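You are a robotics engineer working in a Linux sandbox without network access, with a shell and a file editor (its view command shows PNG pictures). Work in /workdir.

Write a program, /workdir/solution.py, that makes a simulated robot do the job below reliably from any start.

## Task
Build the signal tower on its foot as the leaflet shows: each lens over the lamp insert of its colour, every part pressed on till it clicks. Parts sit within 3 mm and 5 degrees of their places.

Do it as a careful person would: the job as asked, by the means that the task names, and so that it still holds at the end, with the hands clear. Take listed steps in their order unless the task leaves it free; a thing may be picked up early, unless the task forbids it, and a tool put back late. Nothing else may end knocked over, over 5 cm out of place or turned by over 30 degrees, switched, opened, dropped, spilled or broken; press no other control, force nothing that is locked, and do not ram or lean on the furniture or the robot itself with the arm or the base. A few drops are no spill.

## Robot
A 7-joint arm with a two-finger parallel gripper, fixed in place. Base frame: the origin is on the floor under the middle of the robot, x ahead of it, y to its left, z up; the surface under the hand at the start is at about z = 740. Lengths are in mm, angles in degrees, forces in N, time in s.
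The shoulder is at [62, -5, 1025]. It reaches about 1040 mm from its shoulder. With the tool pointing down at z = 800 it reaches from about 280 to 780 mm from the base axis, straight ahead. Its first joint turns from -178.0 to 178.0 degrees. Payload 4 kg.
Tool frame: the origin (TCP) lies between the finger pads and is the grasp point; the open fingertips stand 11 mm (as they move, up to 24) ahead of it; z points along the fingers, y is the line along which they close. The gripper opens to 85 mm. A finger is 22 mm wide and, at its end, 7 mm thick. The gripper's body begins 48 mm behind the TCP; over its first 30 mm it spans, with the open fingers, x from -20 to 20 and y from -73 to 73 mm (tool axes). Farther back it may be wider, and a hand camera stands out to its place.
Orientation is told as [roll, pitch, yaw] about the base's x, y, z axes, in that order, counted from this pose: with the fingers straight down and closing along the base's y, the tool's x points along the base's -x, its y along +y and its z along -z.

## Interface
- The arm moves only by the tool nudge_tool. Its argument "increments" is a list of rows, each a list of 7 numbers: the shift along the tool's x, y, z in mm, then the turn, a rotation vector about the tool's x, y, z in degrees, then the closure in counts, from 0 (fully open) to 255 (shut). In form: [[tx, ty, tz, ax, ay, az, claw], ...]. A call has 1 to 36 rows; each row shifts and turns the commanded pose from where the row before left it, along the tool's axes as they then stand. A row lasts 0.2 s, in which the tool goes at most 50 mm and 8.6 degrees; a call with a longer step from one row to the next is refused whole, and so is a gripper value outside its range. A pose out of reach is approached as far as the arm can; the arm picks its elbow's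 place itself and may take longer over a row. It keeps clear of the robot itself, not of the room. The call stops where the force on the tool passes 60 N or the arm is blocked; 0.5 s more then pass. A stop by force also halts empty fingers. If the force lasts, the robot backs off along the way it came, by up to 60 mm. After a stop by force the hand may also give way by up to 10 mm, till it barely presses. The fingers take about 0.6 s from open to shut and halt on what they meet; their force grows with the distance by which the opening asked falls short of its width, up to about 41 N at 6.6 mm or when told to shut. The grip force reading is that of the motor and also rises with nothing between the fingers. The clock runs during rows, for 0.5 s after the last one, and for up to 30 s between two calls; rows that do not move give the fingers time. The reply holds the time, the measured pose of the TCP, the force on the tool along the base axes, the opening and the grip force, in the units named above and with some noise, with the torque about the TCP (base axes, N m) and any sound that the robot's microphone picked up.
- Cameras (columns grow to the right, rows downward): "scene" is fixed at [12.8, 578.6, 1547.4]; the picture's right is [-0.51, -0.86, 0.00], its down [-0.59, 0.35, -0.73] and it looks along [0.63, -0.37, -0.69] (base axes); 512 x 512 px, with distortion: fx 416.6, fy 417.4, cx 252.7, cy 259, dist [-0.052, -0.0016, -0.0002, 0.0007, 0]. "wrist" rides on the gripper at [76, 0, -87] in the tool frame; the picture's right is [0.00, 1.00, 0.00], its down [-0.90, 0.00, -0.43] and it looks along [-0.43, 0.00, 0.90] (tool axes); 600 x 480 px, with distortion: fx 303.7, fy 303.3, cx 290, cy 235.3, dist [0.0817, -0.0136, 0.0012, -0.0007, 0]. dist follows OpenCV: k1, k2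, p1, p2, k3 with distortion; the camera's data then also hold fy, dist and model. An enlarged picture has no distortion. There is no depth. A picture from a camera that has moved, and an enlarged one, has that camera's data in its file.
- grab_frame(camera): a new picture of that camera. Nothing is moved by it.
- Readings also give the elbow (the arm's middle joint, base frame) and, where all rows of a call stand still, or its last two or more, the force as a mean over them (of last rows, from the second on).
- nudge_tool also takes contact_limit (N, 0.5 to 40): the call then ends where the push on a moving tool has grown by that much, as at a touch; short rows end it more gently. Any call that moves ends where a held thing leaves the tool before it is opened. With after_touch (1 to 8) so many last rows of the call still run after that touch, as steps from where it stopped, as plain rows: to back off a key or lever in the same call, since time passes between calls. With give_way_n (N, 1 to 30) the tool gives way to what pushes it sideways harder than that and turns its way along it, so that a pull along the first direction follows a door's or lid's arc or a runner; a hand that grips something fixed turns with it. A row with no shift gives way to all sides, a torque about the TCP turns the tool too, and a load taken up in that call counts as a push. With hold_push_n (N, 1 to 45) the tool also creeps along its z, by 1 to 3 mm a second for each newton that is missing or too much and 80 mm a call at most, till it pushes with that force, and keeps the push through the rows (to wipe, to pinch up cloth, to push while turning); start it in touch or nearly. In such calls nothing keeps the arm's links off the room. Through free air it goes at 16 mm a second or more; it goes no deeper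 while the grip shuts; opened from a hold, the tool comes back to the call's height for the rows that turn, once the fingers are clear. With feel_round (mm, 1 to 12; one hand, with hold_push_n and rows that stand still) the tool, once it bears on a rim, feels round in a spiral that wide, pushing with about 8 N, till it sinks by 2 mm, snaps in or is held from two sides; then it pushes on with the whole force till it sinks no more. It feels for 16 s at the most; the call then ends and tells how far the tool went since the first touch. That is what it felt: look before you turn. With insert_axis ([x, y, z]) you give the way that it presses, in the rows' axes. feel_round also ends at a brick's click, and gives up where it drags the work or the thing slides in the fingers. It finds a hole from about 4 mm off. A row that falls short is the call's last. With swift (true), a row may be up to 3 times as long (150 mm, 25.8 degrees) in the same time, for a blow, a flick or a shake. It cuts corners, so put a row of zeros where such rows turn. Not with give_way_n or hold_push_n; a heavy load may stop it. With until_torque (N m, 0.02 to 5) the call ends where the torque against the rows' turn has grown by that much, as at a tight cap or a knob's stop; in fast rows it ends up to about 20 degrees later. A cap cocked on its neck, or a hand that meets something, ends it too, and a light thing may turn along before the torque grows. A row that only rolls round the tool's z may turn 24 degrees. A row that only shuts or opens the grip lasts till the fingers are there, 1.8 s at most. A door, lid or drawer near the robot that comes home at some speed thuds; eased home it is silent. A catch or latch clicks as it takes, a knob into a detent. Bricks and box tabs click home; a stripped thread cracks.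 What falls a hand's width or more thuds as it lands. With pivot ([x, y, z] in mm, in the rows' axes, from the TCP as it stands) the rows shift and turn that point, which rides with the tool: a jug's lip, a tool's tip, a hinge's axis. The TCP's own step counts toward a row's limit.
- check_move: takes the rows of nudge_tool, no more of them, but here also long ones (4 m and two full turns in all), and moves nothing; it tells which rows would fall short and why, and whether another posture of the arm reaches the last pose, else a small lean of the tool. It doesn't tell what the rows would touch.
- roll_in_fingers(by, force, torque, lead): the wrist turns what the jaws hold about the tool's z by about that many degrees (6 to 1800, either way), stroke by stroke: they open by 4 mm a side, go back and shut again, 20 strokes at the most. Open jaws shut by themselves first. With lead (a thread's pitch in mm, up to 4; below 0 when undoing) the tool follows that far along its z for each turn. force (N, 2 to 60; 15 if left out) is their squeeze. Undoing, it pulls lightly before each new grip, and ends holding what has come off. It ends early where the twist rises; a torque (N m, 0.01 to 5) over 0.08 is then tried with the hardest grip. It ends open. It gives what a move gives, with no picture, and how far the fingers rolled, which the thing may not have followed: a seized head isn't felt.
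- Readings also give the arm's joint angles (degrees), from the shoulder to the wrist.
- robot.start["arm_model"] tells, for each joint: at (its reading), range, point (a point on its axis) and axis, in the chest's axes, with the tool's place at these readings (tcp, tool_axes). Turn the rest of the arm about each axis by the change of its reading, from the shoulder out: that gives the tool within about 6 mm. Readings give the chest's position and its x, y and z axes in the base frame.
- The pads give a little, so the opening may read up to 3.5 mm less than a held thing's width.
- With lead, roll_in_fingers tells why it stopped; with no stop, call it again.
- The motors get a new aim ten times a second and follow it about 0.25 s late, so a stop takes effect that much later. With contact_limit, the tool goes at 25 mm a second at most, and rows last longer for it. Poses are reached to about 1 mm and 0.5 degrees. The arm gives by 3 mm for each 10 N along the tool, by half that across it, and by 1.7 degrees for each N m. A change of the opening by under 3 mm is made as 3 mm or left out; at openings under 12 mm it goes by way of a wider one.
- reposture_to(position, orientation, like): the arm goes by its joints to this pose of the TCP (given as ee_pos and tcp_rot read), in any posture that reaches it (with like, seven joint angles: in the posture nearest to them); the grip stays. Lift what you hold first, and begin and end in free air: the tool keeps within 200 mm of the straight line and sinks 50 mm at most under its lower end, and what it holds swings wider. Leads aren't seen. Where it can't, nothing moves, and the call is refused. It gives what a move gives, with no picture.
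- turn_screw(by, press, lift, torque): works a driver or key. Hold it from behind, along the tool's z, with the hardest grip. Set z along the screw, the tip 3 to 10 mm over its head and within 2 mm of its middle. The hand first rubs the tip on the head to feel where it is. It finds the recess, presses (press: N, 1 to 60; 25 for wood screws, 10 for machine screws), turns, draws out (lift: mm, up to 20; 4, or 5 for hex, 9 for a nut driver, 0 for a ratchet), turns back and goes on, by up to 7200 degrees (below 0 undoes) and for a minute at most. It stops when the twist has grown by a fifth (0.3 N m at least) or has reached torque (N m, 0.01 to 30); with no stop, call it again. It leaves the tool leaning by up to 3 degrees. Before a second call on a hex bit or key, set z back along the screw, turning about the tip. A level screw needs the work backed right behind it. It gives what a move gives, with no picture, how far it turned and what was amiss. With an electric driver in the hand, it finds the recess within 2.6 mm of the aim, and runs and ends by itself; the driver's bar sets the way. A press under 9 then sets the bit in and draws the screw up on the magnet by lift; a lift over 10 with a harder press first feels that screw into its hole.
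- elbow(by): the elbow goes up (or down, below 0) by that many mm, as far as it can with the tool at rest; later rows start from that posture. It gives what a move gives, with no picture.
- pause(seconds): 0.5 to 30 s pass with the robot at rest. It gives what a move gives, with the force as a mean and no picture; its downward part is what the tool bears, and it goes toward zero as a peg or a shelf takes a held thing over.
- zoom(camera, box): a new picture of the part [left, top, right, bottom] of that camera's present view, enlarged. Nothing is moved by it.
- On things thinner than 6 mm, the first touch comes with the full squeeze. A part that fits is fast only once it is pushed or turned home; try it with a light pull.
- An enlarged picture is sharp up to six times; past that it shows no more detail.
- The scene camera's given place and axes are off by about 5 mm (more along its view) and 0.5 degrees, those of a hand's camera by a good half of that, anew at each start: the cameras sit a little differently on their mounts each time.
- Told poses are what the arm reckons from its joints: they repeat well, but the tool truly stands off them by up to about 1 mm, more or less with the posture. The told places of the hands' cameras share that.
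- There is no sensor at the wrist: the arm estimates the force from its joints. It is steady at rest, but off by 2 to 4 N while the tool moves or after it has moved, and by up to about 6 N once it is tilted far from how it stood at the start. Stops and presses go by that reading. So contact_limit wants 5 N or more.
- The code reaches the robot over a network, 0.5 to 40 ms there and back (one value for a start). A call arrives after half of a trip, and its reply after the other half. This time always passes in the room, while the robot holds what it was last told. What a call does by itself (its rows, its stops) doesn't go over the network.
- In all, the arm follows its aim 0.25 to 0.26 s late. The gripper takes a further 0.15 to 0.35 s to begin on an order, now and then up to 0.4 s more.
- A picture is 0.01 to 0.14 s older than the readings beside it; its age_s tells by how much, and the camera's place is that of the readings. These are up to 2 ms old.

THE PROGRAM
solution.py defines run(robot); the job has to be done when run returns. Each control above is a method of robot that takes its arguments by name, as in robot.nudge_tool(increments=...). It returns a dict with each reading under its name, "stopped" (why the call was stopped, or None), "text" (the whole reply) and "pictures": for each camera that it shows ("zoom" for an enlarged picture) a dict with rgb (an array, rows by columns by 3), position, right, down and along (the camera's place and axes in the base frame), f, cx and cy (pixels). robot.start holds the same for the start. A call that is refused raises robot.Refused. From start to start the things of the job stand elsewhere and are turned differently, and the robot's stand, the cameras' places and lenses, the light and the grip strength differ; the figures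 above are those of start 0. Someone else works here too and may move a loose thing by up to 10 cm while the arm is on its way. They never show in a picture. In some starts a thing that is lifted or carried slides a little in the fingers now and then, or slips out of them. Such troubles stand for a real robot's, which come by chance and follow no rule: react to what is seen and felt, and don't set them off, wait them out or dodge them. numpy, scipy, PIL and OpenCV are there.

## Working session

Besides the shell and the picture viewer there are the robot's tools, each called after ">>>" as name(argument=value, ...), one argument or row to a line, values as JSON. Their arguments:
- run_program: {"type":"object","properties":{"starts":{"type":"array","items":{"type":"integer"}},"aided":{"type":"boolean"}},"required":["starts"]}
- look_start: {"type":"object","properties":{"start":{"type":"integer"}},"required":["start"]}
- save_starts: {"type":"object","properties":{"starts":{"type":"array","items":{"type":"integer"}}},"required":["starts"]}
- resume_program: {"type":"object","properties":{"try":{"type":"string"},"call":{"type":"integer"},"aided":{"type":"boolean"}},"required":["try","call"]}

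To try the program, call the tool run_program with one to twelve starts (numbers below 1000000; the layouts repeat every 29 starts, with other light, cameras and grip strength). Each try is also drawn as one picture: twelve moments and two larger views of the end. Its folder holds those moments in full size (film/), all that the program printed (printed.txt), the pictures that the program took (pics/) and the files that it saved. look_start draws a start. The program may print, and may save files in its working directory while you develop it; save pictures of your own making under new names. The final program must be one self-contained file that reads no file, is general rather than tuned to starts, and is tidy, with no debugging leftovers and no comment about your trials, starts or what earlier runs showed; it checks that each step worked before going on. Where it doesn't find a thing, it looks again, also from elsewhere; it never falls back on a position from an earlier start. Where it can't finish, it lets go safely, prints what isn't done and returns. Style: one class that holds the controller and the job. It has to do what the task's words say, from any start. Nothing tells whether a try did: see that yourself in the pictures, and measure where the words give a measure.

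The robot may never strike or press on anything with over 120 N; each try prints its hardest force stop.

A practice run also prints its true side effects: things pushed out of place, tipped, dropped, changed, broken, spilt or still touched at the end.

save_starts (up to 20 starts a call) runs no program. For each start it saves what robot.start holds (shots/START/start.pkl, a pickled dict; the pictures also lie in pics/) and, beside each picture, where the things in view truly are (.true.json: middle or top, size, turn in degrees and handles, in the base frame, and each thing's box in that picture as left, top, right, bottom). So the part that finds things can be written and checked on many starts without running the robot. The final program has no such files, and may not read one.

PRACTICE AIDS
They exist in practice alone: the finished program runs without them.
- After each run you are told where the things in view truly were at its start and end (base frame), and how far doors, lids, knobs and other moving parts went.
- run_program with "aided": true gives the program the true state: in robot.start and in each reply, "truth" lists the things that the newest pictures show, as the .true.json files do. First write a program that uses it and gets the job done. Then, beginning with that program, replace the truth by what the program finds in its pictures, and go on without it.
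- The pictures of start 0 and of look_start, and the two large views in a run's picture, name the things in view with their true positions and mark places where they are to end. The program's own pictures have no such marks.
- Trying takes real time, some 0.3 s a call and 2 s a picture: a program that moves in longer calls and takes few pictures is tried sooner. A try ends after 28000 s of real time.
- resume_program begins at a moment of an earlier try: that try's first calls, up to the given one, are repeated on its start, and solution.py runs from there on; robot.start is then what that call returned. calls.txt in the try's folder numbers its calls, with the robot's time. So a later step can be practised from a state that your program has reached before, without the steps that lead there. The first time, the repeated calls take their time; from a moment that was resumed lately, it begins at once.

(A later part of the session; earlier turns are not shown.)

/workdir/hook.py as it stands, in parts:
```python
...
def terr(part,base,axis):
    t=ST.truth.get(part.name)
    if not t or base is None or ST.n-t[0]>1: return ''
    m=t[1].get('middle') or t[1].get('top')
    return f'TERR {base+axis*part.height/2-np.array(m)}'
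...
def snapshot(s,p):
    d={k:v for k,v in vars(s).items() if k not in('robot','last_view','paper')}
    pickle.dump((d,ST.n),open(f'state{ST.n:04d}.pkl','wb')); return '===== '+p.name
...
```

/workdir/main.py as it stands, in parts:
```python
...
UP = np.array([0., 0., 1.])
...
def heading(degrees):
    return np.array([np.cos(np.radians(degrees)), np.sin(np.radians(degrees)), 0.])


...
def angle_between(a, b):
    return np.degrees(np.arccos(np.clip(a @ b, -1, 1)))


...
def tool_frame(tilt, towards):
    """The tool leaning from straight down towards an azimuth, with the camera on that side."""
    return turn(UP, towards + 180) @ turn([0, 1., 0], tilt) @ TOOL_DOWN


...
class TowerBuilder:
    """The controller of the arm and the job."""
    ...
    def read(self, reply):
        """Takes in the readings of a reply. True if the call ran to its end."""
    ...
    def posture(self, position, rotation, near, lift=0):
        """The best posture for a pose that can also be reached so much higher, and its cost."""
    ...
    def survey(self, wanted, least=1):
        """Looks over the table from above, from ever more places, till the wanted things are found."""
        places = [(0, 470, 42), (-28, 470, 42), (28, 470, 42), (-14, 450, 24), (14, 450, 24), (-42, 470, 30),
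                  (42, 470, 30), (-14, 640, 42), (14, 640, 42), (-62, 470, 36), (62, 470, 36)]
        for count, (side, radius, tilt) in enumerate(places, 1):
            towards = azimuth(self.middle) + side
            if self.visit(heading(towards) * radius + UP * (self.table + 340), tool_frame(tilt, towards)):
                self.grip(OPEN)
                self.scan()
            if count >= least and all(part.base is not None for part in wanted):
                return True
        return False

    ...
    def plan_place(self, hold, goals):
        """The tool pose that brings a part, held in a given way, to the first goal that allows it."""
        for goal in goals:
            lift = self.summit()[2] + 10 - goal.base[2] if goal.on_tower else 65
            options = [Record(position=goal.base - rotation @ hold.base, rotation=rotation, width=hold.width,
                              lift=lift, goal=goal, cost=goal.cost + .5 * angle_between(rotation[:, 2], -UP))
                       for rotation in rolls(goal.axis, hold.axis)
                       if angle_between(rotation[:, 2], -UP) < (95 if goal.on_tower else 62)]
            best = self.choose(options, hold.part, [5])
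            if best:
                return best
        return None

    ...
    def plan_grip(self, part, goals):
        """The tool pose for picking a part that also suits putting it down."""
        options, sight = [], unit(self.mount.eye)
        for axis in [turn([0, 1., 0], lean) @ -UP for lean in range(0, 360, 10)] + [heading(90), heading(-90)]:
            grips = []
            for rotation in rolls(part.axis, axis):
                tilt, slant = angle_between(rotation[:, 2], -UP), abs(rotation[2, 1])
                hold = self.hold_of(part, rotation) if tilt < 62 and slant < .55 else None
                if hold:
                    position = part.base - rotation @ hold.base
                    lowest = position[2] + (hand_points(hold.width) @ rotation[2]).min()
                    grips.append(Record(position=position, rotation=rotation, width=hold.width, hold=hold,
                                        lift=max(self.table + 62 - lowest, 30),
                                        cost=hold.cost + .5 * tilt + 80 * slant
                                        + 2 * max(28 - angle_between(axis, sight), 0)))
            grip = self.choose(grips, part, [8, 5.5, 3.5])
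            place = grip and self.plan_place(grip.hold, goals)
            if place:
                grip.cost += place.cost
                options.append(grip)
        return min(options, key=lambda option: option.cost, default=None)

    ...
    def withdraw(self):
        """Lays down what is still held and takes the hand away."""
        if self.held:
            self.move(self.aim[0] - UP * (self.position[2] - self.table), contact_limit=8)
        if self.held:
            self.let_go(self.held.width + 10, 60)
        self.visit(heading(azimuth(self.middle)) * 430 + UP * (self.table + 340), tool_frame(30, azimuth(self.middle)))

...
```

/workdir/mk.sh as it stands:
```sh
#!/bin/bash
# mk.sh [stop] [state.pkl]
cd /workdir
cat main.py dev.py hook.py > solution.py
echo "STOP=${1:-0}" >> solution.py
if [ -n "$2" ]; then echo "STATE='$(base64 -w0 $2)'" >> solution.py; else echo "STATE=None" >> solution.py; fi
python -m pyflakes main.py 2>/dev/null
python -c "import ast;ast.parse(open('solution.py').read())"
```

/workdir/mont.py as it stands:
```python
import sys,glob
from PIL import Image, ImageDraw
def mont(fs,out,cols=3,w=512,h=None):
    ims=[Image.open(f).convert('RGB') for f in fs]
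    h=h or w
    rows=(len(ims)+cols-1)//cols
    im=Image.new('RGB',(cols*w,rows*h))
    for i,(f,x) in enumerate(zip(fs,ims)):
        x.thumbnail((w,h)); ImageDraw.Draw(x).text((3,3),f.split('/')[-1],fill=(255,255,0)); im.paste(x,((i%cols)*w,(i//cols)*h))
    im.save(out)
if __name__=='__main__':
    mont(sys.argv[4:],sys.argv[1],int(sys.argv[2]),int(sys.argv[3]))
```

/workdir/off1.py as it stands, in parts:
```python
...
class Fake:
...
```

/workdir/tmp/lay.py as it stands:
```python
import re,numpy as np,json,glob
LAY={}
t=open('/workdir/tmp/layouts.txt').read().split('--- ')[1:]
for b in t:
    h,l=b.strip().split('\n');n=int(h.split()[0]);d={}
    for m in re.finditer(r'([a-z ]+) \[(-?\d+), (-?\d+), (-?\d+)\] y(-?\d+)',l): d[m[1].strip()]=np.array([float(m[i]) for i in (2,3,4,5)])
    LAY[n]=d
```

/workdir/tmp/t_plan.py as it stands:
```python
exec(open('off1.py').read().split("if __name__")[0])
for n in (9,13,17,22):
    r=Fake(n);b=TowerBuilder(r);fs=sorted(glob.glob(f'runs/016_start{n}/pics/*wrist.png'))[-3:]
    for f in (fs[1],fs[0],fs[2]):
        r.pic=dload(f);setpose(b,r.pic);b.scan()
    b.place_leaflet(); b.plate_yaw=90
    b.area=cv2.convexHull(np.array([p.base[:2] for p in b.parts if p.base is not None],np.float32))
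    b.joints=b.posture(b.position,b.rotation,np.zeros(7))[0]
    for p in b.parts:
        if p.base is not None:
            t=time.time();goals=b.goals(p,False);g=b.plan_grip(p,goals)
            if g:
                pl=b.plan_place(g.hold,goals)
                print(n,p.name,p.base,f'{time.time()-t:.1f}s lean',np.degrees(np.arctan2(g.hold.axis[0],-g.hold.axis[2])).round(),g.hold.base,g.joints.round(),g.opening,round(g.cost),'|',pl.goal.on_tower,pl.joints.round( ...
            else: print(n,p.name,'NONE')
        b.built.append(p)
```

```bash
cd /workdir && python - <<'EOF'
exec(open('off1.py').read().split("if __name__")[0])
r=Fake(9);b=TowerBuilder(r)
for tilt in (24,30,36,42):
  for rad in (430,450,470,500,640):
    print(tilt,rad,b.posture(heading(0)*rad+UP*1080,tool_frame(tilt,0),np.zeros(7)))
EOF
sed -i 's/b.joints=b.posture(b.position,b.rotation,np.zeros(7))\[0\]/b.joints=np.array([0,10,0,90,0,60,0.])/' tmp/t_plan.py && python tmp/t_plan.py
```

```text
24 430 (None, inf)
24 450 (None, inf)
24 470 (array([ -0. ,  -2.6,   0. , 107.8,  -0. ,  50.8,   0. ]), np.float64(12.944043508728614))
24 500 (array([ -0. ,   1.5,   0. , 103.8,  -0. ,  50.7,   0. ]), np.float64(12.458930826698277))
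24 640 (array([-0. , 20.2,  0. , 80.3, -0. , 55.5,  0. ]), np.float64(9.641753455221949))
30 430 (None, inf)
30 450 (None, inf)
30 470 (None, inf)
30 500 (array([ -0. ,  -1.9,   0. , 109.9,  -0. ,  41.9,   0. ]), np.float64(13.194083628805416))
30 640 (array([-0. , 16.7,  0. , 88. , -0. , 45.3,  0. ]), np.float64(10.560021713185742))
36 430 (None, inf)
36 450 (None, inf)
36 470 (None, inf)
36 500 (array([ -0. ,  -4.8,   0. , 116. ,  -0. ,  32.8,   0. ]), np.float64(13.925872993178647))
36 640 (array([-0. , 13.9,  0. , 95.2, -0. , 34.9,  0. ]), np.float64(11.43148845328627))
42 430 (None, inf)
42 450 (None, inf)
42 470 (None, inf)
42 500 (None, inf)
42 640 (array([ -0. ,  11.7,   0. , 102.1,  -0. ,  24.2,   0. ]), np.float64(14.305519352724588))
9 blue insert [ 454.6 -562.   750. ] 0.6s lean -30.0 [ 8.2 -0.  41.5] [-70.  52.   0. 113.  41. -49. -11.] 36 110 | True [-33.  65.   0.  42. -25.  90. -53.] 55
9 blue lens [608.5 -75.5 740. ] 0.7s lean 0.0 [ 0.   0.  32.2] [-8. 46.  0. 81.  0. 53. -7.] 70 15 | True [-19.  49.   0.  65.   0.  66.   4.] 10
9 green insert [ 491.6 -157.3  750. ] 0.6s lean -30.0 [ 7.2 -0.  41.5] [   8.   68.    0.   63.   37.   98. -148.] 36 129 | True [-33.  63.   0.  39. -25.  95. -56.] 58
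9 green lens [728.4   9.1 740. ] 0.6s lean 0.0 [ 0.   0.  32.2] [ 1. 61.  0. 46.  0. 72. -1.] 70 16 | True [-19.  47.   0.  61.   0.  72.   4.] 10
9 orange insert [ 392.1 -289.3  750. ] 0.6s lean 80.0 [-24.2  -0.   24.4] [-31.  36.   0. 101.  13.  47.  60.] 36 130 | True [  5.  52.   0. 126. -50. -78.   2.] 111
9 orange lens [914.8   0.  740. ] 0.4s lean 30.0 [-14.3   0.   31.6] [-0. 69.  0. 36. -0. 45.  0.] 70 94 | True [-26.  29.   0.  96. -25.  31.  45.] 35
9 red insert [ 638.8 -446.   750. ] 0.4s lean -80.0 [24.2  0.  24.4] [-35.  59.   0.  51.   5.  61. -28.] 36 124 | True [12. 60.  0. 75. 74. 91. 44.] 110
9 red lens [ 789.1 -185.1  740. ] 0.4s lean 10.0 [-4.9  0.  33.3] [-14.  67.   0.  33.   0.  69.  -1.] 70 31 | True [-20.  36.   0.  67.  -1.  67.   5.] 12
9 black buzzer [ 612.5 -320.8  740. ] 0.6s lean 0.0 [ 0.   0.  24.2] [-30.  56.   0.  57.   0.  66. -30.] 70 45 | True [-19.  44.   0.  49.   0.  87.   4.] 37
9 grey cap [ 558.5 -524.2  740. ] 0.4s lean 10.0 [-9.3  0.  23.5] [-47.  63.   0.  44.  -0.  63.   2.] 70 71 | True [-20.  36.   0.  60.  -1.  74.   5.] 48
13 blue insert [ 454.7 -220.2  750. ] 0.7s lean 70.0 [-23.1  -0.   28.2] [-47.  36.   0. 106. -29.  44. -63.] 36 134 | True [  3.  57.   0. 123. -48. -70.  -0.] 108
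13 blue lens [ 866.4 -117.5  740. ] 0.5s lean 20.0 [-9.7  0.  33.3] [-7. 71.  0. 28.  3. 61. -9.] 70 69 | True [-17.  38.   0.  92.   9.  31. -19.] 21
13 green insert [ 342.3 -249.4  750. ] 0.7s lean -30.0 [ 8.3 -0.  41.5] [  10.   50.    0.  130. -106.  -60.   -1.] 36 127 | True [-33.  62.   0.  40. -25.  95. -55.] 56
13 green lens [ 726.4 -296.5  740. ] 0.7s lean 10.0 [-4.9  0.  33.3] [-25.  63.   0.  44.  -2.  64.  10.] 70 25 | True [-20.  40.   0.  77.  -1.  54.   6.] 12
13 orange insert NONE
13 orange lens [729.9 -29.2 740. ] 0.6s lean 0.0 [ 0.   0.  32.2] [-2. 62.  0. 46.  0. 73.  2.] 70 16 | True [-20.  45.   0.  57.   0.  78.   5.] 9
13 red insert [584.5 -88.3 750. ] 0.5s lean -30.0 [ 8.3  0.  41.5] [-45.  54.   0. 104. 106. -64. -24.] 36 130 | True [-5. 55.  0. 40. 27. 98. 66.] 58
13 red lens [570.7  81.4 740. ] 0.5s lean 0.0 [ 0.   0.  32.2] [ 9. 42.  0. 89.  0. 49.  6.] 70 14 | True [-20.  44.   0.  51.   0.  85.   5.] 10
13 black buzzer [ 403.5 -550.7  740. ] 0.5s lean 0.0 [ 0.   0.  24.2] [-58.  58.   0.  54.   0.  68.  -2.] 70 44 | True [-20.  44.   0.  50.   0.  86.   5.] 37
13 grey cap [ 580.3 -352.1  740. ] 0.5s lean 0.0 [ 0.   0.  23.2] [-34.  55.   0.  60.   0.  65.   4.] 70 62 | True [-20.  44.   0.  45.   0.  92.   5.] 44
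17 blue insert [461.7 -59.6 750. ] 0.7s lean 80.0 [-24.2  -0.   24.4] [-2. 37.  0. 99.  7. 52. 30.] 36 125 | True [ 34.  66.   0. 125. -48. -87.  -9.] 113
17 blue lens [603.6 241.4 740. ] 0.9s lean 0.0 [ 0.   0.  32.2] [24. 51.  0. 70.  0. 59.  6.] 70 15 | True [10. 47.  0. 69.  0. 63.  5.] 10
17 green insert NONE
17 green lens [693.3 418.  740. ] 0.5s lean 10.0 [-4.9  0.  33.3] [34. 69.  0. 29.  1. 72. -4.] 70 38 | True [ 9. 38.  0. 80. -1. 52.  7.] 12
17 orange insert [ 716.  -121.1  750. ] 0.5s lean -80.0 [24.2  0.  24.4] [-13.  50.   0.  72.  -4.  49.  22.] 36 121 | True [42. 62.  0. 80. 74. 89. 37.] 109
17 orange lens [687.6 217.7 740. ] 0.6s lean 0.0 [ 0.   0.  32.2] [19. 61.  0. 48.  0. 71. -4.] 70 16 | True [10. 43.  0. 62.  0. 76.  5.] 9
17 red insert NONE
17 black buzzer [767.8 101.9 740. ] 0.6s lean 10.0 [-4.8  0.  25.4] [ 8. 60.  0. 49. -1. 61.  8.] 70 52 | True [ 9. 33.  0. 70. -1. 67.  6.] 40
17 grey cap [802.6 -96.1 740. ] 0.4s lean 10.0 [-9.3  0.  23.5] [-8. 68.  0. 31. -1. 70.  8.] 70 82 | True [ 9. 33.  0. 65. -1. 72.  6.] 47
22 blue insert [637.8 -18.3 750. ] 0.5s lean 90.0 [-24.5  -0.   22.5] [-5. 60.  0. 49. -9. 83. 57.] 36 168 | True [-21.  74.   0. 112.  66. -92.   5.] 120
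22 blue lens [714.  283.6 740. ] 0.7s lean 10.0 [-4.9  0.  33.3] [23. 60.  0. 50. -1. 60.  8.] 70 24 | True [ 9. 41.  0. 83. -1. 46.  7.] 12
22 green insert [784.8  31.1 750. ] 0.4s lean -70.0 [23.1 -0.  28.2] [ 13.  69.   0.  30.  20.  79. -90.] 36 146 | True [38. 69.  0. 58. 60. 95. 47.] 104
22 green lens [735.3 152.1 740. ] 0.7s lean 0.0 [ 0.   0.  32.2] [13. 66.  0. 36.  0. 78.  2.] 70 20 | True [10. 45.  0. 65.  0. 70.  5.] 9
22 orange insert [459.6 -37.6 750. ] 0.6s lean -50.0 [18.2 -0.  38. ] [  28.   41.    0.  110. -135.  -57.   32.] 36 135 | True [-13.  61.   0.  48. -43.  97. -58.] 70
22 orange lens [718.4 377.  740. ] 0.5s lean 10.0 [-4.9  0.  33.3] [30. 69.  0. 29. -0. 72.  0.] 70 37 | True [ 9. 36.  0. 76. -1. 59.  6.] 12
22 red insert [497.2 188.3 750. ] 0.5s lean -50.0 [18.2  0.  38. ] [ -4.  48.   0.  91. -40.  65. 139.] 36 135 | True [34. 52.  0. 60. 46. 90. 62.] 71
22 red lens [446.4 334.3 740. ] 0.5s lean 0.0 [ 0.   0.  32.2] [41. 41.  0. 91.  0. 48.  4.] 70 15 | True [10. 42.  0. 56.  0. 83.  5.] 9
22 black buzzer [596.7 233.3 740. ] 0.5s lean 0.0 [ 0.   0.  24.2] [23. 49.  0. 73.  0. 58.  7.] 70 42 | True [10. 42.  0. 54.  0. 84.  5.] 36
22 grey cap [518.7  72.8 740. ] 0.6s lean 0.0 [ 0.   0.  23.2] [  9.  37.   0. 101.   0.  43. -39.] 70 63 | True [10. 41.  0. 49.  0. 89.  5.] 44
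```

```bash
cd /workdir && python - <<'EOF'
s=open('main.py').read()
s=s.replace('''        places = [(0, 470, 42), (-28, 470, 42), (28, 470, 42), (-14, 450, 24), (14, 450, 24), (-42, 470, 30),
                  (42, 470, 30), (-14, 640, 42), (14, 640, 42), (-62, 470, 36), (62, 470, 36)]''','''        places = [(0, 550, 40), (-28, 550, 40), (28, 550, 40), (14, 470, 16), (-14, 470, 16), (-42, 510, 28),
                  (42, 510, 28), (14, 700, 42), (-14, 700, 42), (-62, 540, 36), (62, 540, 36)]''')
s=s.replace("* 430 + UP * (self.table + 340), tool_frame(30,","* 450 + UP * (self.table + 360), tool_frame(10,")
s=s.replace("cost=goal.cost + .5 * angle_between(rotation[:, 2], -UP))","cost=goal.cost + angle_between(rotation[:, 2], -UP) ** 2 / 80)")
s=s.replace("cost=hold.cost + .5 * tilt + 80 * slant","cost=hold.cost + tilt ** 2 / 80 + 80 * slant")
open('main.py','w').write(s)
EOF
./mk.sh 2
```

```text
(no output)
```

>>> run_program(
  starts=[2],
  aided=true,
)

```text
start 2: the program ran to its end; ended at 54 s after 22 calls; force stops 0; side effects: none; picture: runs/018_start2/film.png
truly, at the start (base frame, mm): blue lamp insert middle [518.0, -123.0, 750.0], turned -31.0 degrees; blue tower lens middle [585.0, 275.0, 765.0], turned -80.0 degrees; green lamp insert middle [561.0, 178.0, 750.0], turned 45.0 degrees; green tower lens middle [726.0, -47.0, 765.0], turned -137.0 degrees; orange lamp insert middle [638.0, -358.0, 750.0], turned -107.0 degrees; orange tower lens middle [488.0, 50.0, 765.0], turned 87.0 degrees; red lamp insert middle [504.0, -367.0, 750.0], turned -63.0 degrees; red tower lens middle [605.0, 104.0, 765.0], turned 88.0 degrees; black tower buzzer middle [428.0, -290.0, 758.0], turned -100.0 degrees; grey tower cap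 middle [484.0, -54.0, 749.0], turned 74.0 degrees; insert holder middle [560.0, -290.0, 748.0], turned -90.0 degrees
truly, at the end (base frame, mm): blue lamp insert middle [518.0, -123.0, 750.0], turned -31.0 degrees; blue tower lens middle [585.0, 275.0, 765.0], turned -80.0 degrees; green lamp insert middle [561.0, 178.0, 750.0], turned 45.0 degrees; green tower lens middle [726.0, -47.0, 765.0], turned -137.0 degrees; orange lamp insert middle [638.0, -358.0, 750.0], turned -107.0 degrees; orange tower lens middle [488.0, 50.0, 765.0], turned 87.0 degrees; red lamp insert middle [504.0, -367.0, 750.0], turned -63.0 degrees; red tower lens middle [605.0, 104.0, 765.0], turned 88.0 degrees; black tower buzzer middle [428.0, -290.0, 758.0], turned -100.0 degrees; grey tower cap middle [484.0, -54.0, 749.0], turned 74.0 degrees; insert holder middle [560.0, -290.0, 748.0], turned -90.0 degrees
^^^^^^^^^^^^^^
  File "solution.py", line 1286, in g
    s=fmt(self,r,*a,**k)
  File "solution.py", line 1311, in <lambda>
    wrap('inspect',lambda s,r,p,*a,**k:f'{p.name} {fs()} {ST.fit.base} {ST.fit.axis.round(2).tolist()} {terr(p,p.base,p.axis)}')
                                                                                                        ~~~~^^^^^^^^^^^^^^^^^
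  File "solution.py", line 1277, in terr
    return f'TERR {base+axis*part.height/2-np.array(m)}'
                   ~~~~~~~~~~~~~~~~~~~~~~~^~~~~~~~~~~~
TypeError: unsupported operand type(s) for -: 'float' and 'NoneType'

time 53.0 calls 22 cpu 7
```

```bash
cd /workdir && head -40 runs/018_start2/log.txt | cut -c1-400; cat shots/2/pics/*wrist*.true.json | head -c 700; ls runs/018_start2; python mont.py tmp/m1.png 3 600 runs/018_start2/[sf]0*.jpg
```

```text
[1 8]   .repost [  1.   1.   0. 114.   0.  26.  -0.] dq 15.0 err [-0.1  0.6 -0.2]  
[2 8] grab_frame ['stopped', 'text', 'taken', 'truth', 'pictures'] [{'name': 'blue lamp insert', 'centre': [518.0, -123.0, 750.0], 'size': [20.0, 20.0, 35.0], 'yaw': -31.0, 'tilt': 90, 'foot_top_z': [740.0, 760.0]}, {'name': 'blue tower lens', 'centre': [585.0, 275.0, 765.0], 'size': [54.0, 54.0, 50.0], 'yaw': -80.0, 'tilt': 0, 'foot_top_z': [740.0, 790.0]}, {'name
[2 8] scan -> unknown: green insert,orange lens,black buzzer cpu1.9
[3 12]   .repost [-32.   2.   0. 112.  -8.  26.  11.] dq 2.0 err [ 0.   0.4 -0.2]  
[4 12] scan -> unknown: green insert,orange lens 
[5 17]   .repost [ 34.   2.   0. 112.   8.  26. -11.] dq 12.0 err [0.4 0.1 0. ]  
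[6 17] scan -> unknown: orange lens 
[7 22]   .repost [ -5.  40.   0.  84.   0.  56. -89.] dq 0.0 err [-0.1 -0.7  0. ]  
[8 22] zoom ['stopped', 'text', '2.10 times; it has an f, cx and cy of its own', 'truth', 'pictures'] [{'name': 'blue lamp insert', 'centre': [518.0, -123.0, 750.0], 'size': [20.0, 20.0, 35.0], 'yaw': -31.0, 'tilt': 90, 'foot_top_z': [740.0, 760.0]}, {'name': 'blue tower lens', 'centre': [585.0, 275.0, 765.0], 'size': [54.0, 54.0, 50.0], 'yaw': -80.0, 'tilt': 0, 'foot_top_z': [740.0, 790.0]}, {'na
[9 25]   .repost [  16.   46.    0.   75.   29.   73. -123.] dq 2.0 err [-0.  -0.1 -0.1]  
[11 32]   .repost [-5. 41.  0. 85.  0. 54.  1.] dq 1.0 err [ 0.2 -0.2  0.2]  
[13 36]   .repost [ -6.  28.   0. 130.   2. -13.  -1.] dq 0.0 err [ 0.3 -0.   0.3]  
[15 44]   .repost [-27.  42.   0.  74. -29.  74. 124.] dq 2.0 err [ 0.1 -0.3 -0.3]  
[18 47]   .repost [-5. 40.  0. 84.  0. 56. 91.] dq 1.0 err [ 0.1 -0.4  0.2]  
[19 47] calibrate -> foot [590.3 -50.7 741.8] shift [-0.7  1.8 -2. ] turn [-0.11, 0.42, -0.01] plate 90 leaflet (array([831.5, 100. , 740. ]), np.float64(6.767046180894074), np.float64(262.80890151092603)) holder (array([ 561.1, -287. ,  740. ]), 89.86979675292969, 100.439453125, 22.587100982666016) cpu1.7
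[20 53]   .repost [  1.   0.   0. 113.   0.  26.  -0.] dq 2.0 err [ 0.2 -0.7 -0.1]  
[22 53] Traceback (most recent call last):
  File "solution.py", line 1340, in run
    try: b.build()
         ~~~~~~~^^
  File "solution.py", line 1216, in build
    self.prepare()
    ~~~~~~~~~~~~^^
  File "solution.py", line 1283, in g
    try: r=f(self,*a,**k)
           ~^^^^^^^^^^^^^
  File "solution.py", line 1165, in prepare
    self.survey(self.parts, least=3)
    ~~~~~~~~~~~^^^^^^^^^^^^^^^^^^^^^
  File "solution.py", line 839, in survey
    self.scan()
    ~~~~~~~~~^^
  File "solution.py", line 1283, in g
    try: r=f(self,*a,**k)
           ~^^^^^^^^^^^^^
  File "solution.py", line 777, in scan
    self.detect(view, part)
    ~~~~~~~~~~~^^^^^^^^^^^^
  File "solution.py", line 742, in detect
    self.inspect(part, lying + [UP, -UP])
{"time_s": 0.0, "things": [{"name": "blue lamp insert", "centre": [518.0, -123.0, 750.0], "size": [20.0, 20.0, 35.0], "yaw": -31.0, "tilt": 90, "foot_top_z": [740.0, 760.0], "box": [364, 255, 385, 277]}, {"name": "blue tower lens", "centre": [585.0, 275.0, 765.0], "size": [54.0, 54.0, 50.0], "yaw": -80.0, "tilt": 0, "foot_top_z": [740.0, 790.0], "box": [593, 291, 604, 318]}, {"name": "green lamp insert", "centre": [561.0, 178.0, 750.0], "size": [20.0, 20.0, 35.0], "yaw": 45.0, "tilt": 90, "foot_top_z": [740.0, 760.0], "box": [546, 281, 570, 301]}, {"name": "green tower lens", "centre": [726.0, -47.0, 765.0], "size": [54.0, 54.0, 50.0], "yaw": -137.0, "tilt": 0, "foot_top_z": [740.0, 790.0], calls.txt
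f0008.jpg
f0010.jpg
f0012.jpg
f0014.jpg
f0017.jpg
f0019.jpg
f0022.jpg
film
film.png
log.txt
pics
printed.txt
s0002.jpg
s0004.jpg
s0006.jpg
solution.py
```

View /workdir/tmp/m1.png

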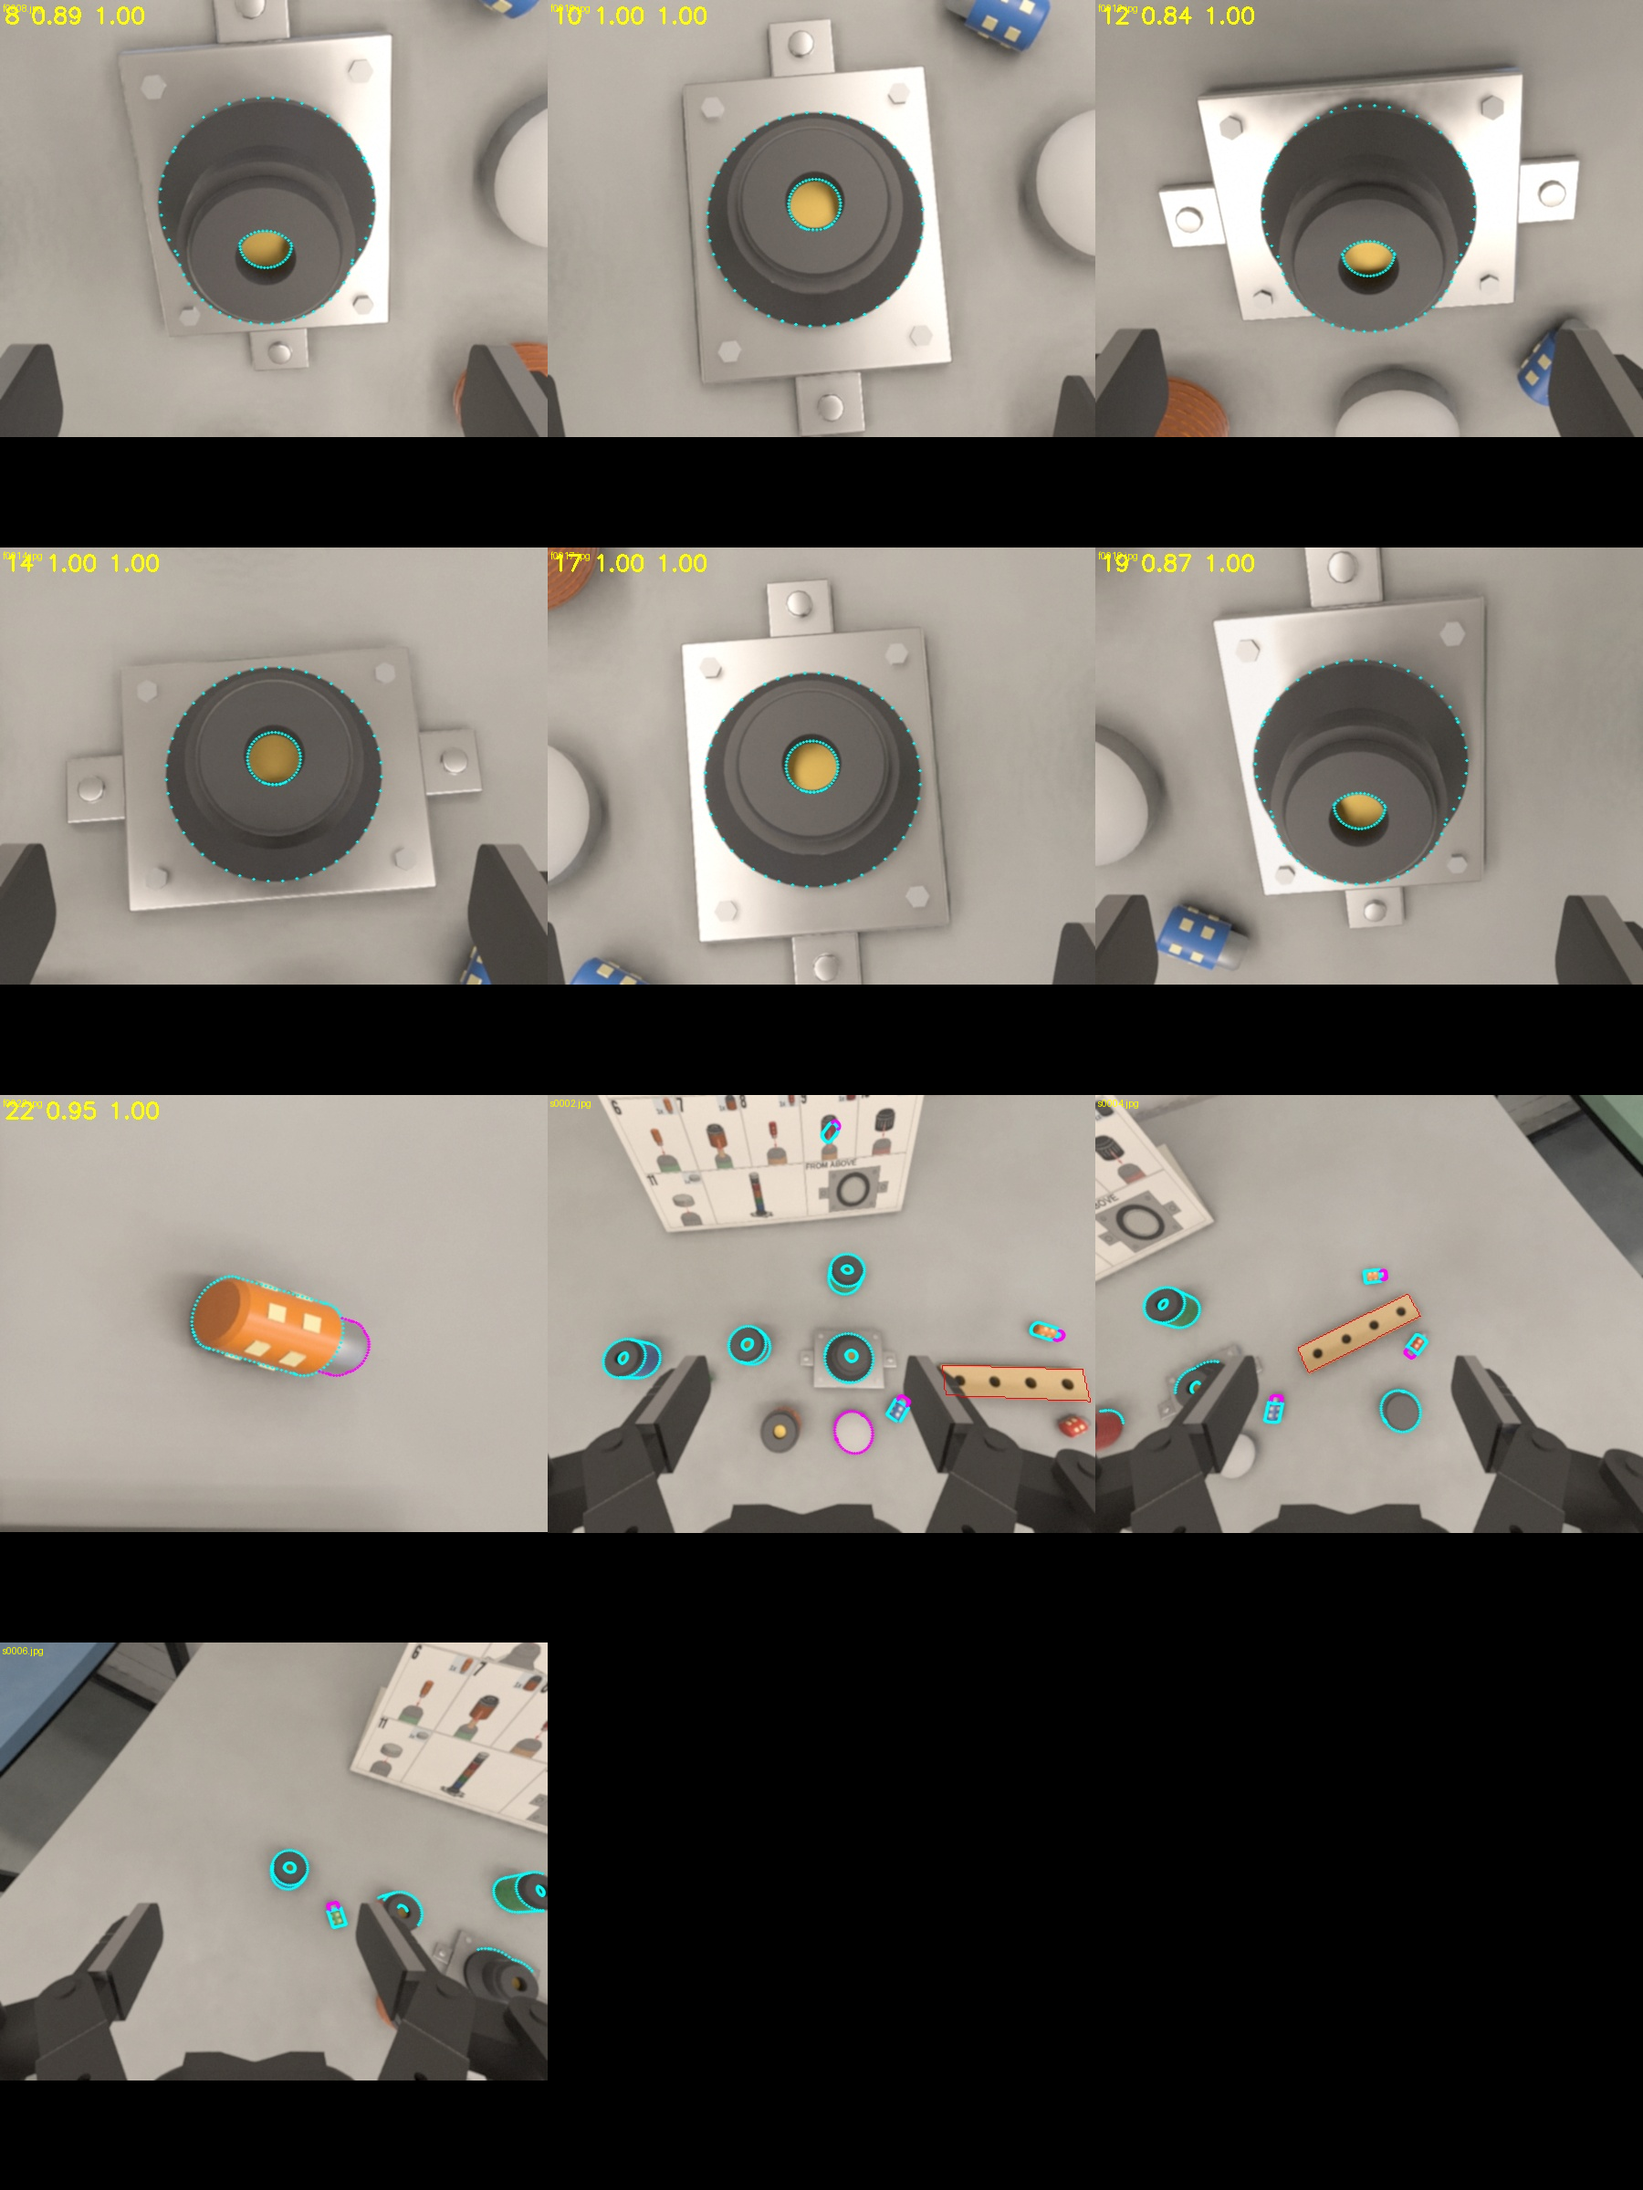

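```bash
cd /workdir && sed -i "s/m=t\[1\].get('middle') or t\[1\].get('top')/m=t[1]['centre']/" hook.py && python - <<'EOF'
s=open('mont.py').read()
s=s.replace("mont(sys.argv[4:],sys.argv[1],int(sys.argv[2]),int(sys.argv[3]))","mont(sys.argv[4:],sys.argv[1],int(sys.argv[2]),int(sys.argv[3]),int(int(sys.argv[3])*.8))")
open('mont.py','w').write(s)
EOF
./mk.sh 2
```

```text
(no output)
```

>>> run_program(
  starts=[2],
  aided=true,
)

```text
start 2: the program ran to its end; ended at 68 s after 34 calls; force stops 0; side effects: none; picture: runs/019_start2/film.png
truly, at the start (base frame, mm): blue lamp insert middle [518.0, -123.0, 750.0], turned -31.0 degrees; blue tower lens middle [585.0, 275.0, 765.0], turned -80.0 degrees; green lamp insert middle [561.0, 178.0, 750.0], turned 45.0 degrees; green tower lens middle [726.0, -47.0, 765.0], turned -137.0 degrees; orange lamp insert middle [638.0, -358.0, 750.0], turned -107.0 degrees; orange tower lens middle [488.0, 50.0, 765.0], turned 87.0 degrees; red lamp insert middle [504.0, -367.0, 750.0], turned -63.0 degrees; red tower lens middle [605.0, 104.0, 765.0], turned 88.0 degrees; black tower buzzer middle [428.0, -290.0, 758.0], turned -100.0 degrees; grey tower cap middle [484.0, -54.0, 749.0], turned 74.0 degrees; insert holder middle [560.0, -290.0, 748.0], turned -90.0 degrees
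truly, at the end (base frame, mm): blue lamp insert middle [518.0, -123.0, 750.0], turned -31.0 degrees; blue tower lens middle [585.0, 275.0, 765.0], turned -80.0 degrees; green lamp insert middle [561.0, 178.0, 750.0], turned 45.0 degrees; green tower lens middle [726.0, -47.0, 765.0], turned -137.0 degrees; orange lamp insert middle [638.0, -358.0, 750.0], turned -107.0 degrees; orange tower lens middle [488.0, 50.0, 765.0], turned 87.0 degrees; red lamp insert middle [504.0, -367.0, 750.0], turned -63.0 degrees; red tower lens middle [605.0, 104.0, 765.0], turned 88.0 degrees; black tower buzzer middle [428.0, -290.0, 758.0], turned -100.0 degrees; grey tower cap middle [484.0, -54.0, 749.0], turned 74.0 degrees; insert holder middle [560.0, -290.0, 748.0], turned -90.0 degrees
 recent call last):
  File "solution.py", line 1340, in run
    try: b.build()
         ~~~~~~~^^
  File "solution.py", line 1218, in build
    self.fix(part)
    ~~~~~~~~^^^^^^
  File "solution.py", line 1338, in f
    fix2(p)
    ~~~~^^^
  File "solution.py", line 1281, in g
    if pre: log(name,pre(self,*a,**k))
                     ~~~^^^^^^^^^^^^^
  File "solution.py", line 1325, in snapshot
    pickle.dump((d,ST.n),open(f'state{ST.n:04d}.pkl','wb')); return '===== '+p.name
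    ~~~~~~~~~~~^^^^^^^^^^^^^^^^^^^^^^^^^^^^^^^^^^^^^^^^^^^^
AttributeError: Can't get local object 'run.<locals>.f'

time 68.4 calls 34 cpu 12
```

```bash
cd /workdir && tail -n +18 runs/019_start2/log.txt | cut -c1-200
```

```text
[23 52] inspect -> red insert sc 0.45/1.00 [1024.4  -40.6  752.3] [-0.04, 1.0, -0.02]  
[23 52] scan -> unknown: blue insert,green insert,orange lens,red insert,black buzzer cpu2.6
[24 57]   .repost [-32.   2.   0. 112.  -8.  27.  11.] dq 19.0 err [-0.4 -1.1  0.4]  
[26 57] inspect -> red insert sc 0.80/1.00 [ 512.2 -382.9  751.7] [-0.45, 0.89, -0.0] TERR [ 0.3 -0.3  1.6] 
[26 57] scan -> unknown: blue insert,green insert,orange lens cpu1.6
[27 61]   .repost [ 34.   2.   0. 112.   8.  27. -11.] dq 13.0 err [ 0.2 -0.   0.3]  
[29 61] inspect -> green insert sc 0.77/1.00 [574.5 190.4 751.8] [-0.71, -0.71, -0.01] TERR [ 1.2 -0.   1.6] 
[29 61] scan -> unknown: blue insert,orange lens 
[30 65]   .repost [17.  3.  0. 99.  1. 62. -3.] dq 6.0 err [ 0.5 -0.8  0. ]  
[32 65] inspect -> blue insert sc 0.93/1.00 [ 533.6 -132.4  751.7] [-0.86, 0.52, -0.01] TERR [ 0.7 -0.4  1.6] 
[32 65] scan -> unknown: orange lens 
[33 68]   .repost [-16.   3.   0.  99.  -1.  62.   3.] dq 10.0 err [-0.1 -0.3  0.1]  
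[34 68] scan -> unknown:  
[34 68] prepare -> 
    blue insert [ 533.6 -132.4  751.7] [-0.9  0.5 -0. ] 
    blue lens [587.  274.7 741.9] [0. 0. 1.] 
    green insert [574.5 190.4 751.8] [-0.7 -0.7 -0. ] 
    green lens [727.8 -47.5 741.9] [0. 0. 1.] 
    orange insert [ 632.9 -374.9  751.4] [0.3 1.  0. ] 
    orange lens [489.4  48.7 741.9] [0. 0. 1.] 
    red insert [ 512.2 -382.9  751.7] [-0.5  0.9 -0. ] 
    red lens [606.8 103.2 741.9] [0. 0. 1.] 
    black buzzer [ 430.1 -289.6  741.9] [0. 0. 1.] 
    grey cap [485.  -54.8 741.9] [0. 0. 1.] cpu11.5
[34 68] Traceback (most recent call last):
  File "solution.py", line 1340, in run
    try: b.build()
         ~~~~~~~^^
  File "solution.py", line 1218, in build
    self.fix(part)
    ~~~~~~~~^^^^^^
  File "solution.py", line 1338, in f
    fix2(p)
    ~~~~^^^
  File "solution.py", line 1281, in g
    if pre: log(name,pre(self,*a,**k))
                     ~~~^^^^^^^^^^^^^
  File "solution.py", line 1325, in snapshot
    pickle.dump((d,ST.n),open(f'state{ST.n:04d}.pkl','wb')); return '===== '+p.name
    ~~~~~~~~~~~^^^^^^^^^^^^^^^^^^^^^^^^^^^^^^^^^^^^^^^^^^^^
AttributeError: Can't get local object 'run.<locals>.f'
```

```bash
cd /workdir && sed -i "s/if k not in('robot','last_view','paper')/if k not in('robot','last_view','paper','fix','prepare')/" hook.py && ./mk.sh 0
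```

```text
(no output)
```

>>> run_program(
  starts=[2],
  aided=true,
)

```text
start 2: the program ran to its end; ended at 150 s after 87 calls; force stops 0; side effects: none; picture: runs/020_start2/film.png
truly, at the start (base frame, mm): blue lamp insert middle [518.0, -123.0, 750.0], turned -31.0 degrees; blue tower lens middle [585.0, 275.0, 765.0], turned -80.0 degrees; green lamp insert middle [561.0, 178.0, 750.0], turned 45.0 degrees; green tower lens middle [726.0, -47.0, 765.0], turned -137.0 degrees; orange lamp insert middle [638.0, -358.0, 750.0], turned -107.0 degrees; orange tower lens middle [488.0, 50.0, 765.0], turned 87.0 degrees; red lamp insert middle [504.0, -367.0, 750.0], turned -63.0 degrees; red tower lens middle [605.0, 104.0, 765.0], turned 88.0 degrees; black tower buzzer middle [428.0, -290.0, 758.0], turned -100.0 degrees; grey tower cap middle [484.0, -54.0, 749.0], turned 74.0 degrees; insert holder middle [560.0, -290.0, 748.0], turned -90.0 degrees
truly, at the end (base frame, mm): blue lamp insert middle [583.0, -61.0, 810.0], turned -132.0 degrees; blue tower lens middle [585.0, 275.0, 765.0], turned -80.0 degrees; green lamp insert middle [561.0, 178.0, 750.0], turned 45.0 degrees; green tower lens middle [726.0, -47.0, 765.0], turned -137.0 degrees; orange lamp insert middle [638.0, -358.0, 750.0], turned -107.0 degrees; orange tower lens middle [488.0, 50.0, 765.0], turned 87.0 degrees; red lamp insert middle [504.0, -367.0, 750.0], turned -63.0 degrees; red tower lens middle [605.0, 104.0, 765.0], turned 88.0 degrees; black tower buzzer middle [428.0, -290.0, 758.0], turned -100.0 degrees; grey tower cap middle [484.0, -54.0, 749.0], turned 74.0 degrees
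Stopped: the blue insert was not found. Not mounted: blue insert, blue lens, green insert, green lens, orange insert, orange lens, red insert, red lens, black buzzer, grey cap.
time 149.8 calls 87 cpu 20
```

```bash
cd /workdir && tail -n +39 runs/020_start2/log.txt | cut -c1-180 | head -90
```

```text
    red lens [607.  103.9 741.8] [0. 0. 1.] 
    black buzzer [ 429.8 -288.9  741.8] [0. 0. 1.] 
    grey cap [485.  -54.2 741.8] [0. 0. 1.] cpu11.0
[34 66] fix ===== blue insert
[34 66]  plan_grip -> blue insert pos [ 501.  -112.6  769.3] tilt 41 q [ -2.  33.   0. 140. -34. -35.   6.] cost 172 open 36 lean -50.0 base [17.2 -0.  38. ] y 0 
[34 66]  pick blue insert
[35 69]     .nudge 1 at [ 457.3 -107.  1081.6] err [-0.2  0.5 -0.2] F [0.67, 2.2, 0.29] w 36.4  
[36 74]     .repost [ -2.  33.   0. 140. -34. -35.   6.] dq 2.0 err [-0.4 -0.3  0.1]  
[37 74]   scan -> unknown:  
[38 74]   inspect -> blue insert sc 0.82/1.00 [ 532.5 -133.1  751.5] [-0.85, 0.52, -0.01] TERR [-0.4 -1.   1.4] 
[40 77]   inspect -> blue insert sc 0.81/1.00 [ 532.3 -132.5  751.4] [-0.85, 0.52, -0.01] TERR [-0.6 -0.4  1.2] 
[42 79]   inspect -> blue insert sc 0.79/1.00 [ 532.2 -133.2  751.3] [-0.85, 0.52, -0.02] TERR [-0.7 -1.1  0.9] 
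[43 80]     .nudge 1 at [ 499.4 -112.   768.7] err [-0.6  0.8 -0.2] F [1.98, 0.72, -0.56] w 20.0  
[45 82]   measure_held -> sc 0.93/0.88 base [17.4  0.9 40.3] lean -50.4 y -0.3 TERR [-0.2 -0.8 -0.8] 
[45 82]  pick -> True 
[45 82]  put 
[46 89]     .repost [-34.  29.   0.  98. -63.  60. -39.] dq 1.0 err [ 0.4 -0.2  0.3]  
[47 90]     .repost [-34.  48.   0.  98. -63.  60. -39.] dq 1.0 err [-0.5  0.1 -0.2]  
[48 90]   tower_offset -> sc 0.88/0.81 [ 0.2 -0.  -0. ] 
[48 90]   lower [590.5 -50.8 784.8] tower True tilt 51 q [-35.  48.  -0.  99. -62.  60. -38.]
[49 90]    measure_held -> sc 0.79/0.85 base [15.6 -1.1 40.8] lean -48.8 y 0.4 TERR [0.9 1.3 1.2] 
[51 91]    measure_held -> sc 0.80/0.84 base [15.3 -1.4 41.2] lean -48.8 y 0.8 TERR [2.2 1.6 0.9] 
[53 92]    measure_held -> sc 0.71/0.82 base [ 9.  -1.8 48.6] lean -37.3 y 0.8 TERR [5.5 6.7 0.8] 
[55 96]      .nudge 6 at [578.5 -70.2 836.2] err [ 0.  -0.4  5.3] F [0.6, 1.6, 2.1] w 19.6  stopped in row 6: the force on the tool changed by as much as was aske
[55 96]   lower -> True [-0.1 -0.4  7.3] 
[56 97]     .nudge 1 at [578.6 -70.1 836.2] err [0.1 0.1 0. ] F [1.29, 1.88, 1.28] w 30.4  
[57 98]  plan_grip -> blue insert pos [590.6 -51.4 828.1] tilt 0 q [-6. 41.  0. 83. -0. 56. -9.] cost 63 open 36 lean 0.0 base [-0. -0. 37.] y 0 
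[57 98]  pick blue insert
[58 100]     .nudge 1 at [578.4 -70.3 885.9] err [-0.1 -0.1 -0.3] F [-0.11, 2.61, -0.38] w 36.4  
[59 103]     .repost [-6. 37.  0. 83. -0. 56. -9.] dq 1.0 err [-0.4  0.2  0.3]  
[61 104]   scan -> unknown: blue insert 
[62 106]     .nudge 2 at [590.2 -51.4 857.9] err [-0.4  0.  -0.2] F [2.39, 2.57, 1.67] w 36.4  
[62 106]  pick -> False 
[63 106]  scan -> unknown: blue insert 
[64 109]    .repost [  1.   0.   0. 113.   0.  26.  -0.] dq 4.0 err [-0.   0.8  0. ]  
[65 110]    .nudge 1 at [ 549.9    7.3 1081.6] err [-0.  -0.1 -0.2] F [1.27, 0.8, 0.7] w 85.2  
[66 110]  scan -> unknown: blue insert 
[67 113]    .repost [-32.   2.   0. 112.  -8.  27.  11.] dq 12.0 err [-0.1 -0.4  0.1]  
[68 113]  scan -> unknown: blue insert 
[69 116]    .repost [ 34.   2.   0. 112.   8.  27. -11.] dq 2.0 err [-0.3 -0.3 -0.1]  
[70 116]  scan -> unknown: blue insert 
[71 119]    .repost [17.  3.  0. 99.  1. 62. -3.] dq 6.0 err [-0.2 -0.1  0.1]  
[72 119]  scan -> unknown: blue insert 
[73 122]    .repost [-16.   3.   0.  99.  -1.  62.   3.] dq 7.0 err [-0.1 -0.5 -0.4]  
[74 122]  scan -> unknown: blue insert 
[75 124]    .repost [-48.   3.   0. 104.  -5.  46.   9.] dq 8.0 err [-0.1 -0.2  0.2]  
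[76 124]  scan -> unknown: blue insert 
[77 130]    .repost [ 50.   3.   0. 104.   5.  46. -10.] dq 2.0 err [0.  0.7 0.1]  
[78 130]  scan -> unknown: blue insert 
[79 132]    .repost [17. 20.  0. 91.  3. 28. -4.] dq 1.0 err [ 0.2  0.4 -0.8]  
[80 132]  scan -> unknown: blue insert 
[81 135]    .repost [-15.  19.   0.  91.  -3.  28.   4.] dq 2.0 err [-0.3 -0.1 -0.4]  
[82 135]  scan -> unknown: blue insert 
[83 138]    .repost [-70.   5.   0. 105. -10.  34.  15.] dq 5.0 err [-0.1  0.4 -0.2]  
[84 138]  scan -> unknown: blue insert 
[85 146]    .repost [ 72.   6.   0. 105.  10.  34. -15.] dq 8.0 err [-0.2 -0.1 -0.2]  
[86 146]  scan -> unknown: blue insert 
[87 150]   .repost [ 1.  3.  0. 94.  0. 73. -0.] dq 3.0 err [ 0.  -0.5  0.1]  
```

```bash
cd /workdir && python mont.py tmp/m1.png 3 600 runs/020_start2/f00{38,42,45,48,49,53}.jpg
```

```text
(no output)
```

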